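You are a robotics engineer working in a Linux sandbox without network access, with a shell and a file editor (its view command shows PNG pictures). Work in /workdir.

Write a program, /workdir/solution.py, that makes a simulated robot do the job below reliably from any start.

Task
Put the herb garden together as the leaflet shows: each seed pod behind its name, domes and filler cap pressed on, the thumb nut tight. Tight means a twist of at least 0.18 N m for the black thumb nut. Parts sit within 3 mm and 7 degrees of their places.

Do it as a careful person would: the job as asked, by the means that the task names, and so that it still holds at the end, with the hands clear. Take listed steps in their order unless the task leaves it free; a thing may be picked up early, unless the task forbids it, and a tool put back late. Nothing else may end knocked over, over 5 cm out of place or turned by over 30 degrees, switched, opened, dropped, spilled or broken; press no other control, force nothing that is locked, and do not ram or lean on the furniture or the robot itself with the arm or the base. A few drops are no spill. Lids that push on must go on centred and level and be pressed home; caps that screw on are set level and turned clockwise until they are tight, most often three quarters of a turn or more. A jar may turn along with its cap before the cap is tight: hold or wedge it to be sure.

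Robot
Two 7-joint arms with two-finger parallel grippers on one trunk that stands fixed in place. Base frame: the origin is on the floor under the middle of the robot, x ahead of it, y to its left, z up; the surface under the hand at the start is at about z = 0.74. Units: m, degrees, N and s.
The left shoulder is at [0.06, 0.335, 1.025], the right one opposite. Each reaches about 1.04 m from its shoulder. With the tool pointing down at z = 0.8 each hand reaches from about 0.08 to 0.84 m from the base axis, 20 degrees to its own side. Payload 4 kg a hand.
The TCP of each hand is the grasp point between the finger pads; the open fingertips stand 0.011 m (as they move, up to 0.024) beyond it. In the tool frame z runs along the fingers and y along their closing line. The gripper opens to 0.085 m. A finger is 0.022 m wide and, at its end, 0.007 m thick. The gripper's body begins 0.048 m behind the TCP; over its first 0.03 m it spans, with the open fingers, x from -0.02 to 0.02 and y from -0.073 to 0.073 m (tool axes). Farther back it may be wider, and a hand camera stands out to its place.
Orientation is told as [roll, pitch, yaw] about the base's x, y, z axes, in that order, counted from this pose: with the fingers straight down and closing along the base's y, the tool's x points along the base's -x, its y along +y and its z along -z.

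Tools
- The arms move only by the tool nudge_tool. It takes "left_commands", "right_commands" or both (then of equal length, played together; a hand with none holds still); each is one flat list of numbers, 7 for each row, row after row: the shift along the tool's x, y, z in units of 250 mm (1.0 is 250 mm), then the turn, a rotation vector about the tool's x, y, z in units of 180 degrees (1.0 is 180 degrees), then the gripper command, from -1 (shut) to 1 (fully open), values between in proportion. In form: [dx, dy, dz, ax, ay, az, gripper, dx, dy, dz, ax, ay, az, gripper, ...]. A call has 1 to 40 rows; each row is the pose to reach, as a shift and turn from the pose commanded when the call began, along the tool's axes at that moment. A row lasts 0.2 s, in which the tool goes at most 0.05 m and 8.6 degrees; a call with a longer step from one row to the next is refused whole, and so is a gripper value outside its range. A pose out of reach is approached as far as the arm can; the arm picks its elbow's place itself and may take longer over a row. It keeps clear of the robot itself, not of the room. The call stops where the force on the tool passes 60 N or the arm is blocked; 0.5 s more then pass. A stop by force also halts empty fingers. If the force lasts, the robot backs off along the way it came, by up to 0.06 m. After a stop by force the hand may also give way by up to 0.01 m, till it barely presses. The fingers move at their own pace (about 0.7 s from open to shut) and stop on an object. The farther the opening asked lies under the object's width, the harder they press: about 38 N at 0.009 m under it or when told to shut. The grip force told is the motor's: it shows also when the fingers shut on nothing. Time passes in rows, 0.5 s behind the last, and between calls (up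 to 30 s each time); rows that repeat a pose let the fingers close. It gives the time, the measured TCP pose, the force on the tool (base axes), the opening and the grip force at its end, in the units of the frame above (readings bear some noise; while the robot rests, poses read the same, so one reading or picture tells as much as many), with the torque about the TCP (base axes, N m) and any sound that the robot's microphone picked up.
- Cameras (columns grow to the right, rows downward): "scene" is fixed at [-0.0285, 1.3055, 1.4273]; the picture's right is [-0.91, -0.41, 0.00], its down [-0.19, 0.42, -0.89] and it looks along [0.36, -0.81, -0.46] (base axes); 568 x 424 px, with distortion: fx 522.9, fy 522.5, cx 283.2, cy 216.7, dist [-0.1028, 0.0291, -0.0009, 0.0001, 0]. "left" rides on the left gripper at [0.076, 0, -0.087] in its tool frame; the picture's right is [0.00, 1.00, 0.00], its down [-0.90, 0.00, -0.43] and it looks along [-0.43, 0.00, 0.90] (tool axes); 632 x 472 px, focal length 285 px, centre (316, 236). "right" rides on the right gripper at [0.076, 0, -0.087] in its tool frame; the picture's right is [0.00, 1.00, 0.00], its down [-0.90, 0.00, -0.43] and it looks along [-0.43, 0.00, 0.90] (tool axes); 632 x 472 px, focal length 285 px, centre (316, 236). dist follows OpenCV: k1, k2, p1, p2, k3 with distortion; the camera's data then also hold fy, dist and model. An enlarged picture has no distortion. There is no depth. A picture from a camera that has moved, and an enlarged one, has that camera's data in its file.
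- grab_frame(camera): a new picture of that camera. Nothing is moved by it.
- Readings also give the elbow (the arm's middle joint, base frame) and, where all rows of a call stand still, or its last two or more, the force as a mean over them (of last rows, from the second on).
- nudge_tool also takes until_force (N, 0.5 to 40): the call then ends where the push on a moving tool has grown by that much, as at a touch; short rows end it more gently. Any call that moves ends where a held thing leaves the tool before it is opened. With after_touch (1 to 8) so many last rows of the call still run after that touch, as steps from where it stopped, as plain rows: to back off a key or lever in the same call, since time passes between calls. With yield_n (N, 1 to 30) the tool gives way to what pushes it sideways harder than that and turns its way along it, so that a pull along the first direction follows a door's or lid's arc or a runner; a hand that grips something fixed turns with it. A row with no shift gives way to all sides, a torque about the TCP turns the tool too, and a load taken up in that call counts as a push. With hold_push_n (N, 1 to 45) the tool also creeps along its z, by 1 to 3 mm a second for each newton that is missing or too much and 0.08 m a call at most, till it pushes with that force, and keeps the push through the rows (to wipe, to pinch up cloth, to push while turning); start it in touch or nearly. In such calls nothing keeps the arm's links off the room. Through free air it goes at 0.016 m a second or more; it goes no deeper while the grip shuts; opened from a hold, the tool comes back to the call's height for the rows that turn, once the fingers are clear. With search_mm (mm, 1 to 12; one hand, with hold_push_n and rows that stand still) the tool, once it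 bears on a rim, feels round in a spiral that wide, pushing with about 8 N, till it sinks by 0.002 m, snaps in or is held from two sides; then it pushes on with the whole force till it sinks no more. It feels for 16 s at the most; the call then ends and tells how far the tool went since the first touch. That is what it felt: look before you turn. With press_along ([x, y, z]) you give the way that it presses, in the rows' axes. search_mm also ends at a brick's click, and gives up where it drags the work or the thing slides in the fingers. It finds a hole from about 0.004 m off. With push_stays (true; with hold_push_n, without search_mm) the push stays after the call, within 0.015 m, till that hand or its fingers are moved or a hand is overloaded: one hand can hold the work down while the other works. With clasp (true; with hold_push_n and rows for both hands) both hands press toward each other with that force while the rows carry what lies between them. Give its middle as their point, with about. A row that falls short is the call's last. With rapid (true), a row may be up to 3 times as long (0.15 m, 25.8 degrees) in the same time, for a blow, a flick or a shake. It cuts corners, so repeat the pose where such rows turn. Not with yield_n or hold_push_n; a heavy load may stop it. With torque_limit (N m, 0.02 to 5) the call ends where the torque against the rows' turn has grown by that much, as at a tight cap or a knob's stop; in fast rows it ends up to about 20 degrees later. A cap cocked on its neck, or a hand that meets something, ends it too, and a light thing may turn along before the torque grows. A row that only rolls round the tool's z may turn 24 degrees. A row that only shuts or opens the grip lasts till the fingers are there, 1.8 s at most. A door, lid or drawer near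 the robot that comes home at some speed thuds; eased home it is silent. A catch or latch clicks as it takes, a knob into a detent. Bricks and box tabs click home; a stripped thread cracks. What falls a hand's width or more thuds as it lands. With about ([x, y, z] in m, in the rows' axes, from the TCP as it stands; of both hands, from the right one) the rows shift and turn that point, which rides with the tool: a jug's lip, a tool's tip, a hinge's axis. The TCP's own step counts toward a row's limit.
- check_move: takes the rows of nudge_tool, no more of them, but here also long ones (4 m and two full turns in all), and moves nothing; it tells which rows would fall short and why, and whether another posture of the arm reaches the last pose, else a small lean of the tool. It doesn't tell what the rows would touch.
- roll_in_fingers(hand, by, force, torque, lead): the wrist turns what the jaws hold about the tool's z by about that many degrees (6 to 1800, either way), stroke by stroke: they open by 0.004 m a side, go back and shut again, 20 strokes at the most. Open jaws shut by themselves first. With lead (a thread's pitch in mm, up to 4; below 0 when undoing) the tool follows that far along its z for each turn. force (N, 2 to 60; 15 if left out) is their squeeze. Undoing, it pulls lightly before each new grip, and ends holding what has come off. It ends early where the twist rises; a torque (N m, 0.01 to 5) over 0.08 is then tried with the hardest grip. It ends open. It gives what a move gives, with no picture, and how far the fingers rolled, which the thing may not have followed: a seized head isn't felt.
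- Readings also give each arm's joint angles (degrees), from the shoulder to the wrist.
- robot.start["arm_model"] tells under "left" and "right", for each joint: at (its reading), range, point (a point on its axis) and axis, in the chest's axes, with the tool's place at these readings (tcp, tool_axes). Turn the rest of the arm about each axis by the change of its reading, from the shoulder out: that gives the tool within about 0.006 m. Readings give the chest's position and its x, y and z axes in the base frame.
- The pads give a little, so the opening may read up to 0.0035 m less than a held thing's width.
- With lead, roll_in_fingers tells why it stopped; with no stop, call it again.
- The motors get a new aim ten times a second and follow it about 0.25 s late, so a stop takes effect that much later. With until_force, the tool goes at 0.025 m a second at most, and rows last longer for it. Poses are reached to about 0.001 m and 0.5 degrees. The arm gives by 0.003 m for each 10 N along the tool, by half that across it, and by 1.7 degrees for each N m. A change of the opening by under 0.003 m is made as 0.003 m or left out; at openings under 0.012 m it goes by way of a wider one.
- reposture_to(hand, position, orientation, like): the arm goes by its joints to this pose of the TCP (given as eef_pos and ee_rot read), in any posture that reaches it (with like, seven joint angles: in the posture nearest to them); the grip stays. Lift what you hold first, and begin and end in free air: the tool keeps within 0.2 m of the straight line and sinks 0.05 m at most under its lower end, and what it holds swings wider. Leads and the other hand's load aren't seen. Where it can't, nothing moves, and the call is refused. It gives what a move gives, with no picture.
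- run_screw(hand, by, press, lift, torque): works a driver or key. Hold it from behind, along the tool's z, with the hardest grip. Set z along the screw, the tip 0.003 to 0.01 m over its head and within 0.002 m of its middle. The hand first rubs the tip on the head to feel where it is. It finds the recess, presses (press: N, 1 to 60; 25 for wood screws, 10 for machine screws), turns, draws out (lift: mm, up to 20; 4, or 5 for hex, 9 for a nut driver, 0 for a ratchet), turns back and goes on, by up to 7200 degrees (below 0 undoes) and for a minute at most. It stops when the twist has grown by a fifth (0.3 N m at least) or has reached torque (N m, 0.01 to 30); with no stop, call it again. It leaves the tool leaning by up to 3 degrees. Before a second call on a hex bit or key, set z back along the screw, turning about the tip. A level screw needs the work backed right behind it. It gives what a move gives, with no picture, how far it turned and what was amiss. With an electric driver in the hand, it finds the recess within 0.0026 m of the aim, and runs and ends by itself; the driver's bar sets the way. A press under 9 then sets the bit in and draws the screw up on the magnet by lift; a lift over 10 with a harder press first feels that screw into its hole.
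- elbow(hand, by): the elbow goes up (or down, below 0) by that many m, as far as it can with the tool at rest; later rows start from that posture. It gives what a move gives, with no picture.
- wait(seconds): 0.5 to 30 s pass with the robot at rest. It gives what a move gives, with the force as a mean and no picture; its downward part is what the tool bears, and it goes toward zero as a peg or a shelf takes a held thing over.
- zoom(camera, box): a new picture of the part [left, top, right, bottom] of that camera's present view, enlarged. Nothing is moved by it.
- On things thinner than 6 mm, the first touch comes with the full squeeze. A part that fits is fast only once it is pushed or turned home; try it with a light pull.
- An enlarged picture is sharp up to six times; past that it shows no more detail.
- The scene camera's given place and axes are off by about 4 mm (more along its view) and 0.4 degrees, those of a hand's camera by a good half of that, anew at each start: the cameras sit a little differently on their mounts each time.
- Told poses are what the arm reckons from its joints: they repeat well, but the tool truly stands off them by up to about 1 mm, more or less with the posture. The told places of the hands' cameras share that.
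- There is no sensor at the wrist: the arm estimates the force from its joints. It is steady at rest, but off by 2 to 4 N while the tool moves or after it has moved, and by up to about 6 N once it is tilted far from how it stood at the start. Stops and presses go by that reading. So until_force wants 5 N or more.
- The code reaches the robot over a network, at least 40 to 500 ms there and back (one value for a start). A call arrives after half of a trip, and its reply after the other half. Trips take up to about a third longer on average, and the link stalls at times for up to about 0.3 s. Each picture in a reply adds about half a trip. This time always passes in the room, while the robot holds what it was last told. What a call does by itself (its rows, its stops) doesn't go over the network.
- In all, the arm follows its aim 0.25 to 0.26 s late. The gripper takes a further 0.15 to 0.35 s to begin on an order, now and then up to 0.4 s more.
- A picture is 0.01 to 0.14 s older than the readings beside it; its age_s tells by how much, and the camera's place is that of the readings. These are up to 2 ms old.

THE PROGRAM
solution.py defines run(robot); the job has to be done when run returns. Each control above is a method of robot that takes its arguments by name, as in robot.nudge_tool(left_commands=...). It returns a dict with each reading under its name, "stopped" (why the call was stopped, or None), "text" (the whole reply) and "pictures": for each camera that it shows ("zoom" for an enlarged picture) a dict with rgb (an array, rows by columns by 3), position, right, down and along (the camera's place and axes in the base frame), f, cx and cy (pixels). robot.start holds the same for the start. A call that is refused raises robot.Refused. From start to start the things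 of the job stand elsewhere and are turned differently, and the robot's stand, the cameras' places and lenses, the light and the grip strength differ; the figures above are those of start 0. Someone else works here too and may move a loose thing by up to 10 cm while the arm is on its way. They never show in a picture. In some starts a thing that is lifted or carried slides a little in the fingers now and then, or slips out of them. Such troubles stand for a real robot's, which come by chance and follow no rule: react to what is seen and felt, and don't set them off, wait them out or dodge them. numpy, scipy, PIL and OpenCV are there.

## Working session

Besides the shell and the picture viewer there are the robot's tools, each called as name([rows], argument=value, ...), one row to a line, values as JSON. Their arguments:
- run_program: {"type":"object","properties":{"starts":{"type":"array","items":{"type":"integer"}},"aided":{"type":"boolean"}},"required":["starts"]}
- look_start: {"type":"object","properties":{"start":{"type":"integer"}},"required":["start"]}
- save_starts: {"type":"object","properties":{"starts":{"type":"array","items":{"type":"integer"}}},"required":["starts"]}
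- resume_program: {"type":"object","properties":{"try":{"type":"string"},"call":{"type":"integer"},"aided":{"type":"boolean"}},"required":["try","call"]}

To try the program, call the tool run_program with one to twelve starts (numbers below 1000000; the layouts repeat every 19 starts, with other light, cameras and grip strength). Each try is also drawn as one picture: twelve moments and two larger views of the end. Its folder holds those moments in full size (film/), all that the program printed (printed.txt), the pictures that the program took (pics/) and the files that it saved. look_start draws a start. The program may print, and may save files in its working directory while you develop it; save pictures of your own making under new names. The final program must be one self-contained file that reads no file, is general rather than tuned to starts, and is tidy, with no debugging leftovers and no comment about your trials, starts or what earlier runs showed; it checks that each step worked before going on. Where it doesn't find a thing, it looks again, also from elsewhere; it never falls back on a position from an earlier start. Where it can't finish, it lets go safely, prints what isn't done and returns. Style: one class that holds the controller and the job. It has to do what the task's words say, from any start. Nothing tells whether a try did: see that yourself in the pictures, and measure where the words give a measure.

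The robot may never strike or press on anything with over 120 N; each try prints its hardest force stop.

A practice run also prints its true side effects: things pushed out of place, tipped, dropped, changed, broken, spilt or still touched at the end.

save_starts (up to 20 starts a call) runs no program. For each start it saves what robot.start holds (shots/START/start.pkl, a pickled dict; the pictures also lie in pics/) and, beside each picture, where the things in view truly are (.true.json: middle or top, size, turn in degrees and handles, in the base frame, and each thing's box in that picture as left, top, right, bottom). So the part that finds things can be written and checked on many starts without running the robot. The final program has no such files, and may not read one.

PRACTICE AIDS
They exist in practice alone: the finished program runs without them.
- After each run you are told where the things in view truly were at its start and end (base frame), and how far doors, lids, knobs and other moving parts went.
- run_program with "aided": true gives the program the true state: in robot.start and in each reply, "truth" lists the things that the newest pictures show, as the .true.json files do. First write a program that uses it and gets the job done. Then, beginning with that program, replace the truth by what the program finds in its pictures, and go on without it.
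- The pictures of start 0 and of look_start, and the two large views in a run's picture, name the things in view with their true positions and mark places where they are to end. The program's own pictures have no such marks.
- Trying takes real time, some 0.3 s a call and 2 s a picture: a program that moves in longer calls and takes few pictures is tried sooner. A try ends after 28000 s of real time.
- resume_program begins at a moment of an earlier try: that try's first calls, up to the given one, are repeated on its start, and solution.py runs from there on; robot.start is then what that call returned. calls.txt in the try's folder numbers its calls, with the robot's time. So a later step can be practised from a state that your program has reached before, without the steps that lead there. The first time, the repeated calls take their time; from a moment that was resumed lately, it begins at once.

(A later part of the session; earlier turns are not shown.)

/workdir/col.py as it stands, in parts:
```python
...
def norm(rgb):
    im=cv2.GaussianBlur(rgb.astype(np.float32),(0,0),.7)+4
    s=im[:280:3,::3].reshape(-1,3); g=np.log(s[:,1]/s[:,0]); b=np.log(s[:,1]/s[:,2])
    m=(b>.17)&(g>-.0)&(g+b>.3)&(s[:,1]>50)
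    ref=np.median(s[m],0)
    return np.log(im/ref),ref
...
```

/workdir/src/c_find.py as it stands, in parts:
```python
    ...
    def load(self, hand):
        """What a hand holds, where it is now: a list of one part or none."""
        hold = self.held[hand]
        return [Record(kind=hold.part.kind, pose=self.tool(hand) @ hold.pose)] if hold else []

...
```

```bash
cd /workdir; cat > meas5.py <<'E'
import glob,pickle,sys,numpy as np
np.set_printoptions(precision=1,suppress=True,linewidth=200)
H=np.array([(-116,-7.9),(-50.4,-7.9),(50.4,-7.9),(116,-7.9)])
def series(d):
    rows=[]
    for f in sorted(glob.glob(d+'/v*.pkl')):
        v=pickle.load(open(f,'rb')); T=v['state'].get('truth') or []
        n=sum(p[2] for p in v['parts'])
        g=lambda k:[t for t in T if k in t['name']]
        if not(g('deck') and n and v['tag'] in('inspect','aim')): continue
        dk=g('deck')[0]; c=np.array(dk['centre'][:2])*1000
        est=[p for p in v['parts'] if p[0]=='deck'][0][1]
        a=np.arctan2(est[1,0],est[0,0]); R=np.array([[np.cos(a),-np.sin(a)],[np.sin(a),np.cos(a)]])
        row=dict(n=n,tag=v['tag'],deck=(c-np.array(g('trough')[0]['centre'][:2])*1000)@R-(0,-18.5) if g('trough') else np.full(2,np.nan))
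        row['est']=(est[:2,3]-c)@R
        for k,z in(('basket',.798),('pod',.813)):
            o=np.full((4,2),np.nan)
            for t in g(k):
                if abs(t['centre'][2]-z)<.002:
                    e=(np.array(t['centre'][:2])*1000-c)@R-H; i=np.linalg.norm(e,axis=1).argmin()
                    if np.linalg.norm(e[i])<8:o[i]=e[i]
            row[k]=o
        rows.append(row)
    return rows
if __name__=='__main__':
    for d in sys.argv[1:]:
        print(d)
        for r in series('runs/'+d):
            if r['tag']=='inspect': print(r['n'],'deck',r['deck'],'est',r['est'],'B',r['basket'].ravel(),'P',r['pod'].ravel())
E
python meas5.py 018_start39 018_start44 018_start47 | sed 's/ nan/   ./g'
```

```text
018_start39
1 deck [-0.4  0.3] est [-1.6  4.6] B [nan   .   .   .   .   .   .   .] P [nan   .   .   .   .   .   .   .]
2 deck [-0.5  0.3] est [-0.9 -0.2] B [-0.4  0.8    .    .    .    .    .    .] P [nan   .   .   .   .   .   .   .]
3 deck [-0.6  0.3] est [0.2 0.7] B [-0.5  1.9 -0.   0.8    .    .    .    .] P [nan   .   .   .   .   .   .   .]
4 deck [-0.6  0.3] est [-0.   0.2] B [-0.5  1.8 -0.   0.7 -1.2 -1.     .    .] P [nan   .   .   .   .   .   .   .]
5 deck [-0.6  0.3] est [-0.  -1.1] B [-0.5  2.  -0.   0.8 -1.2 -1.1 -0.3 -0.3] P [nan   .   .   .   .   .   .   .]
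6 deck [-0.6  0.3] est [0.5 0.9] B [-0.7  1.  -0.   0.8 -1.2 -1.1 -0.3 -0.3] P [ 0.1 -0.2    .    .    .    .    .    .]
7 deck [-0.6  0.3] est [0.1 0.5] B [-0.7  1.  -0.   0.8 -1.2 -1.1 -0.3 -0.3] P [ 0.1 -0.2 -0.   0.8    .    .    .    .]
8 deck [-0.6  0.3] est [ 0.1 -0.3] B [-0.7  0.9 -0.   0.8 -0.  -0.3 -0.3 -0.2] P [ 0.1 -0.3 -0.   0.8  1.  -0.5    .    .]
9 deck [-0.5  0.3] est [-1.2 -0.1] B [-0.6 -0.2  0.1  0.3  0.1  0.2 -0.4 -0.1] P [ 0.2 -1.3  0.1  0.3  1.2  1.  -0.6 -1.1]
10 deck [-0.5  0.3] est [-0.6  0.2] B [-0.6 -0.  -0.2 -0.6  0.   0.1 -0.6 -1.3] P [-1.4  1.2  0.   0.4  1.  -0.  -1.8 -2. ]
11 deck [-0.6  0.3] est [0.1 0.2] B [-0.5  2.   1.   0.6 -0.  -0.3 -0.7 -2.2] P [-0.5  2.   2.1  1.4  1.  -0.5 -0.9 -3.2]
12 deck [ 0.2 -0.9] est [-0.5  0.4] B [-0.5  1.8  1.   0.5 -0.2 -1.2 -0.7 -2.1] P [-0.5  1.8  2.1  1.3  0.8 -1.4 -0.9 -3.1]
13 deck [-0.6  0.3] est [ 0.9 -2.7] B [-0.5  1.9  0.2  1.7 -1.  -0.1 -1.3 -0. ] P [-1.3  3.1  1.4  2.5 -0.  -0.3 -1.3 -0. ]
14 deck [-0.5  0.3] est [-1.1  0.3] B [-0.4  0.8  0.1  0.3 -0.9  0.4 -1.4  0.1] P [-1.2  2.   1.2  1.1  0.1  0.2 -1.2  1.1]
15 deck [-0.4  0.3] est [-0.6 -0.4] B [-0.4  0.6  0.1  0.2 -0.9  0.5 -1.4  0.3] P [-1.2  1.8  1.2  1.   0.1  0.3 -1.2  1.2]
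16 deck [-0.5  0.3] est [ 0.2 -0.7] B [-0.4  0.9  0.   0.3 -0.9  0.4 -1.4  0. ] P [-1.2  2.   1.2  1.1  0.1  0.2 -1.2  1. ]
17 deck [-0.5  0.3] est [ 0.4 -1.2] B [-0.5  0.9  0.   0.3 -0.9  0.4 -1.4 -0. ] P [-1.2  2.1  1.2  1.1  0.1  0.2 -1.2  1. ]
18 deck [-0.5  0.3] est [-0.2 -1.6] B [-0.4  0.8  0.   0.3 -0.9  0.4 -1.4  0. ] P [-1.2  2.   1.2  1.1  0.1  0.2 -1.2  1. ]
018_start44
1 deck [0.4 0.4] est [1.6 1.8] B [nan   .   .   .   .   .   .   .] P [nan   .   .   .   .   .   .   .]
2 deck [0.5 0.4] est [ 0.7 -0. ] B [1.  0.2   .   .   .   .   .   .] P [nan   .   .   .   .   .   .   .]
3 deck [0.5 0.4] est [ 2.  -1.5] B [-0.   0.3  0.6 -0.1    .    .    .    .] P [nan   .   .   .   .   .   .   .]
4 deck [0.5 0.4] est [ 0.9 -2.5] B [-0.   0.3  0.6 -0.1  0.  -1.2    .    .] P [nan   .   .   .   .   .   .   .]
5 deck [0.5 0.4] est [-0.8 -3.4] B [-0.   0.8  0.5 -0.9 -0.  -1.4 -0.4 -2. ] P [nan   .   .   .   .   .   .   .]
6 deck [0.5 0.4] est [-0.1 -0.6] B [ 1.1  1.2  0.5 -1.1  0.  -1.2 -0.4 -1.5] P [0.2 2.3   .   .   .   .   .   .]
7 deck [0.5 0.4] est [-0.1 -1.6] B [ 1.1  1.3 -0.4  0.1  0.  -1.3 -0.4 -1.7] P [ 0.2  2.4 -0.3  1.1    .    .    .    .]
8 deck [0.5 0.4] est [-0.1 -2.5] B [ 1.1  1.2 -0.4 -0.   0.1 -0.2 -0.4 -1.5] P [ 0.2  2.3 -0.3  1.   1.1 -0.3    .    .]
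9 deck [0.5 0.4] est [ 0.2 -2.9] B [ 1.1  1.2 -0.4  0.   0.1 -0.2 -0.4 -1.5] P [ 0.2  2.3 -0.3  1.   1.1 -0.3  0.6 -1.6]
10 deck [0.6 1.4] est [-0.1 -1.8] B [ 1.   0.2  0.6 -0.1  0.1 -0.2 -0.4 -1.6] P [ 1.9 -0.8  0.7  0.9  1.1 -0.3  0.6 -1.6]
11 deck [0.5 0.4] est [ 0.2 -0.4] B [ 1.   0.1  0.7  0.9  0.2  0.8 -0.3 -0.4] P [ 2.   0.1  0.7  0.9  1.2  0.7  0.7 -0.5]
12 deck [0.6 0.4] est [ 0.2 -1.5] B [ 1.   0.1  0.6 -0.1  0.  -1.2 -0.4 -1.4] P [ 1.9 -1.   0.7  0.9  0.  -1.2  0.7 -0.5]
13 deck [0.5 0.4] est [ 0.1 -2.2] B [ 1.   0.1  0.6 -0.1  0.  -1.2  0.6 -1.5] P [ 1.9 -1.   0.7  0.9  0.  -1.2  1.6 -1.6]
14 deck [0.7 0.4] est [ 0.8 -1.2] B [ 1.1 -1.   0.7 -0.6  0.1 -0.7  0.6 -1.3] P [ 2.  -2.1  0.7 -0.6  0.1 -0.7  1.7 -0.4]
15 deck [0.7 0.4] est [ 0.5 -1.5] B [ 1.1 -0.6 -0.3 -0.4 -0.9 -0.8  0.6 -1.7] P [ 2.  -1.7  0.6 -0.5  0.1 -0.8  0.7 -0.7]
16 deck [0.6 0.4] est [-0.2 -1.5] B [ 1.  -0.5 -0.4 -0.3 -0.9 -0.8  0.6 -1.9] P [ 2.  -1.5  0.6 -0.4  0.1 -0.9  0.7 -0.9]
17 deck [0.7 0.4] est [-0.4 -2.4] B [ 1.1 -0.7 -0.3 -0.4 -0.9 -0.8  0.6 -1.7] P [ 2.  -1.7  0.6 -0.5  0.1 -0.8  0.7 -0.7]
18 deck [ 0.6 -0.6] est [-0.8 -1. ] B [ 1.  -0.5 -0.3  0.7 -0.8  0.1  0.7 -0.9] P [ 2.  -0.5  0.7  0.6  0.2  0.1  0.7  0.1]
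018_start47
1 deck [-1.2 -0.5] est [0.8 1. ] B [nan   .   .   .   .   .   .   .] P [nan   .   .   .   .   .   .   .]
2 deck [-1.2 -0.5] est [-0.2 -0. ] B [ 0.9 -1.7    .    .    .    .    .    .] P [nan   .   .   .   .   .   .   .]
3 deck [-1.3 -0.5] est [0.1 0. ] B [ 0.9 -1.5  0.3 -0.4    .    .    .    .] P [nan   .   .   .   .   .   .   .]
4 deck [-1.2 -0.5] est [-0.4  0.7] B [ 0.9 -1.7  0.3 -0.5  1.5  1.3    .    .] P [nan   .   .   .   .   .   .   .]
5 deck [-1.3 -0.5] est [-0.1  0.9] B [ 0.9 -1.5  0.3 -0.4  1.5  1.2 -0.1  0.3] P [nan   .   .   .   .   .   .   .]
6 deck [-1.3 -0.5] est [0.1 0.2] B [-0.2 -1.3  0.3 -0.3  1.5  1.1 -0.1  0.1] P [-1.2 -1.2    .    .    .    .    .    .]
7 deck [-1.3 -0.5] est [0.1 0.5] B [-0.1 -1.4  0.3 -0.4  1.5  1.2 -0.1  0.2] P [-1.1 -1.4 -0.7 -0.4    .    .    .    .]
8 deck [-1.3 -0.5] est [-0.1  0.7] B [-0.1 -1.5  0.3 -0.4  0.5  1.2 -0.1  0.3] P [-1.1 -1.5 -0.7 -0.4  0.5  0.2    .    .]
9 deck [-1.3 -0.5] est [1.2 1.1] B [-0.2 -1.2  0.3 -0.3  0.5  1.1  0.9 -0. ] P [-1.2 -1.2 -0.7 -0.3  0.5  0.1  0.9 -1. ]
10 deck [-1.3 -0.5] est [-0.1  0. ] B [-0.1 -0.4 -0.7  0.6  0.5  1.2 -0.1  0.2] P [-1.1 -0.4 -1.7  0.7  0.5  0.2  0.9  0.2]
11 deck [-1.3 -0.5] est [-0.3  0.7] B [-0.1 -0.6 -0.7  0.6  0.5  1.2 -0.1  0.4] P [-1.1 -0.5 -1.7  0.6  0.5  0.2  0.9  0.3]
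12 deck [-1.2  0.5] est [-0.5 -0.1] B [-0.1 -1.8 -0.7 -0.5  0.5  0.3 -0.1 -0.4] P [-1.1 -1.8 -1.7 -0.5 -0.5 -0.7  0.9 -0.4]
13 deck [-1.2 -0.5] est [-0.3  1.4] B [-0.1 -0.8  0.3  0.5  0.5  0.3 -0.1 -1.4] P [-1.1 -0.8 -1.7  0.5 -0.5 -0.7 -0.1 -2.4]
14 deck [-1.1  0.5] est [-0.  -0.2] B [-0.1 -1.2  0.3 -0.7  0.5  0.5 -0.1 -1. ] P [-1.1 -1.2 -1.7 -0.7 -0.5 -0.5 -0.1 -1. ]
15 deck [-1.2  0.5] est [1.4 1. ] B [-0.1 -0.8 -0.7  0.5  0.5  0.3 -0.1 -0.4] P [-1.1 -0.8 -1.7  0.5 -0.5 -0.7 -0.1 -1.4]
16 deck [-1.2  0.5] est [ 2.  -0.4] B [-0.1 -0.6 -0.7  0.6  0.5  0.2 -0.1 -0.6] P [-1.1 -0.6 -1.7  0.6 -0.5 -0.8 -0.1 -1.6]
17 deck [-1.2  0.5] est [ 2.6 -0.4] B [-0.1 -0.6 -0.7  0.6  0.5  0.2 -0.1 -0.6] P [-1.1 -0.6 -1.7  0.6 -0.5 -0.7 -0.1 -1.6]
18 deck [-1.2  1.5] est [ 0.9 -0. ] B [-0.1 -0.9  0.3 -0.6  0.5  0.4 -0.1 -1.3] P [-1.1 -0.9 -1.7 -0.6 -0.5 -0.6 -0.1 -2.3]
```

```bash
cd /workdir; cat > meas6.py <<'E'
from meas5 import *
D='015_start23 015_start26 015_start27 015_start30 015_start34 015_start36 017_start38 017_start39 017_start41 017_start48 017_start50 017_start53 018_start39 018_start43 018_start44 018_start47 018_start51 018_start54 018_start56'.split()
import warnings; warnings.simplefilter('ignore')
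A=[]
for d in D:
    r=series('runs/'+d)
    m=np.array([np.nanmean([x['deck'] for x in r if lo<=x['n']<=hi] or [[np.nan]*2],axis=0) for lo,hi in((1,1),(2,5),(6,9),(10,14),(15,17),(18,18))])
    A.append(m); print(d,' | '.join('%4.1f %4.1f'%tuple(v) for v in m))
print('rms',np.sqrt(np.nanmean(np.array(A)**2,0)).round(2).tolist())
E
python meas6.py
```

```text
015_start23  0.7 -1.6 |  0.6 -1.3 |  0.6 -0.6 |  1.1  0.2 |  0.6  1.4 |  0.6  1.4
015_start26 -2.3  0.6 | -0.5  0.5 | -0.0  0.5 | -0.0  0.3 |  0.9  0.5 |  0.9  0.5
015_start27 -2.4 -0.6 | -1.5 -0.7 | -1.5 -0.7 | -0.8  0.2 | -0.7  0.4 | -0.6  0.4
015_start30  0.0 -0.5 |  0.1 -0.5 |  0.1 -0.5 | -0.4  0.3 | -1.0  1.4 | -1.1  1.4
015_start34 -1.7 -0.5 | -0.9 -0.5 | -0.7 -0.5 | -0.5  0.3 |  0.3  0.5 |  nan  nan
015_start36 -0.8  1.5 | -0.8  0.5 | -0.8  0.5 | -0.7 -0.0 |  0.1 -0.5 |  0.1 -0.5
017_start38  1.1 -1.5 |  1.1 -1.5 |  1.1 -1.5 |  0.5 -1.3 |  1.1 -0.5 |  1.1  0.5
017_start39 -5.3  1.2 | -4.7  0.1 | -4.4 -0.0 |  0.3  0.8 | -0.3  1.3 |  nan  nan
017_start41  0.0 -0.5 |  0.1 -0.5 |  0.1 -0.5 | -0.9 -0.9 | -0.9 -0.5 | -0.9 -0.5
017_start48  1.1 -0.5 |  1.2  0.3 |  1.2  0.5 | -0.4  0.7 | -0.8  0.5 | -0.9  0.5
017_start50 -1.1 -1.7 | -0.5 -1.6 |  0.0 -1.6 | -0.3 -0.4 |  0.7  0.5 |  0.7  0.5
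017_start53  1.3 -1.5 |  1.2 -1.5 |  1.2 -1.5 |  1.2 -0.3 |  0.5  0.5 |  0.2  0.5
018_start39 -0.4  0.3 | -0.6  0.3 | -0.6  0.3 | -0.4  0.0 | -0.5  0.3 | -0.5  0.3
018_start43 -0.9 -0.5 | -0.7 -0.5 | -0.7 -0.5 | -0.7 -0.9 | -0.6  0.5 | -0.7 -0.5
018_start44  0.5  0.4 |  0.5  0.4 |  0.5  0.4 |  0.6  0.6 |  0.7  0.4 |  0.6 -0.6
018_start47 -1.2 -0.5 | -1.3 -0.5 | -1.3 -0.5 | -1.2 -0.1 | -1.2  0.5 | -1.2  1.5
018_start51 -1.1 -1.5 | -1.1 -0.7 | -1.8 -0.2 |  nan  nan |  nan  nan |  nan  nan
018_start54  0.6  1.4 |  0.4  0.6 |  0.4  0.4 |  0.9 -0.7 |  1.3  0.3 |  1.4  0.3
018_start56 -1.5 -1.5 | -1.3 -1.5 | -1.3 -1.5 | -0.5 -0.6 |  1.0  0.3 |  1.0  0.3
rms [[1.69, 1.08], [1.39, 0.88], [1.36, 0.81], [0.72, 0.58], [0.8, 0.69], [0.84, 0.75]]
```

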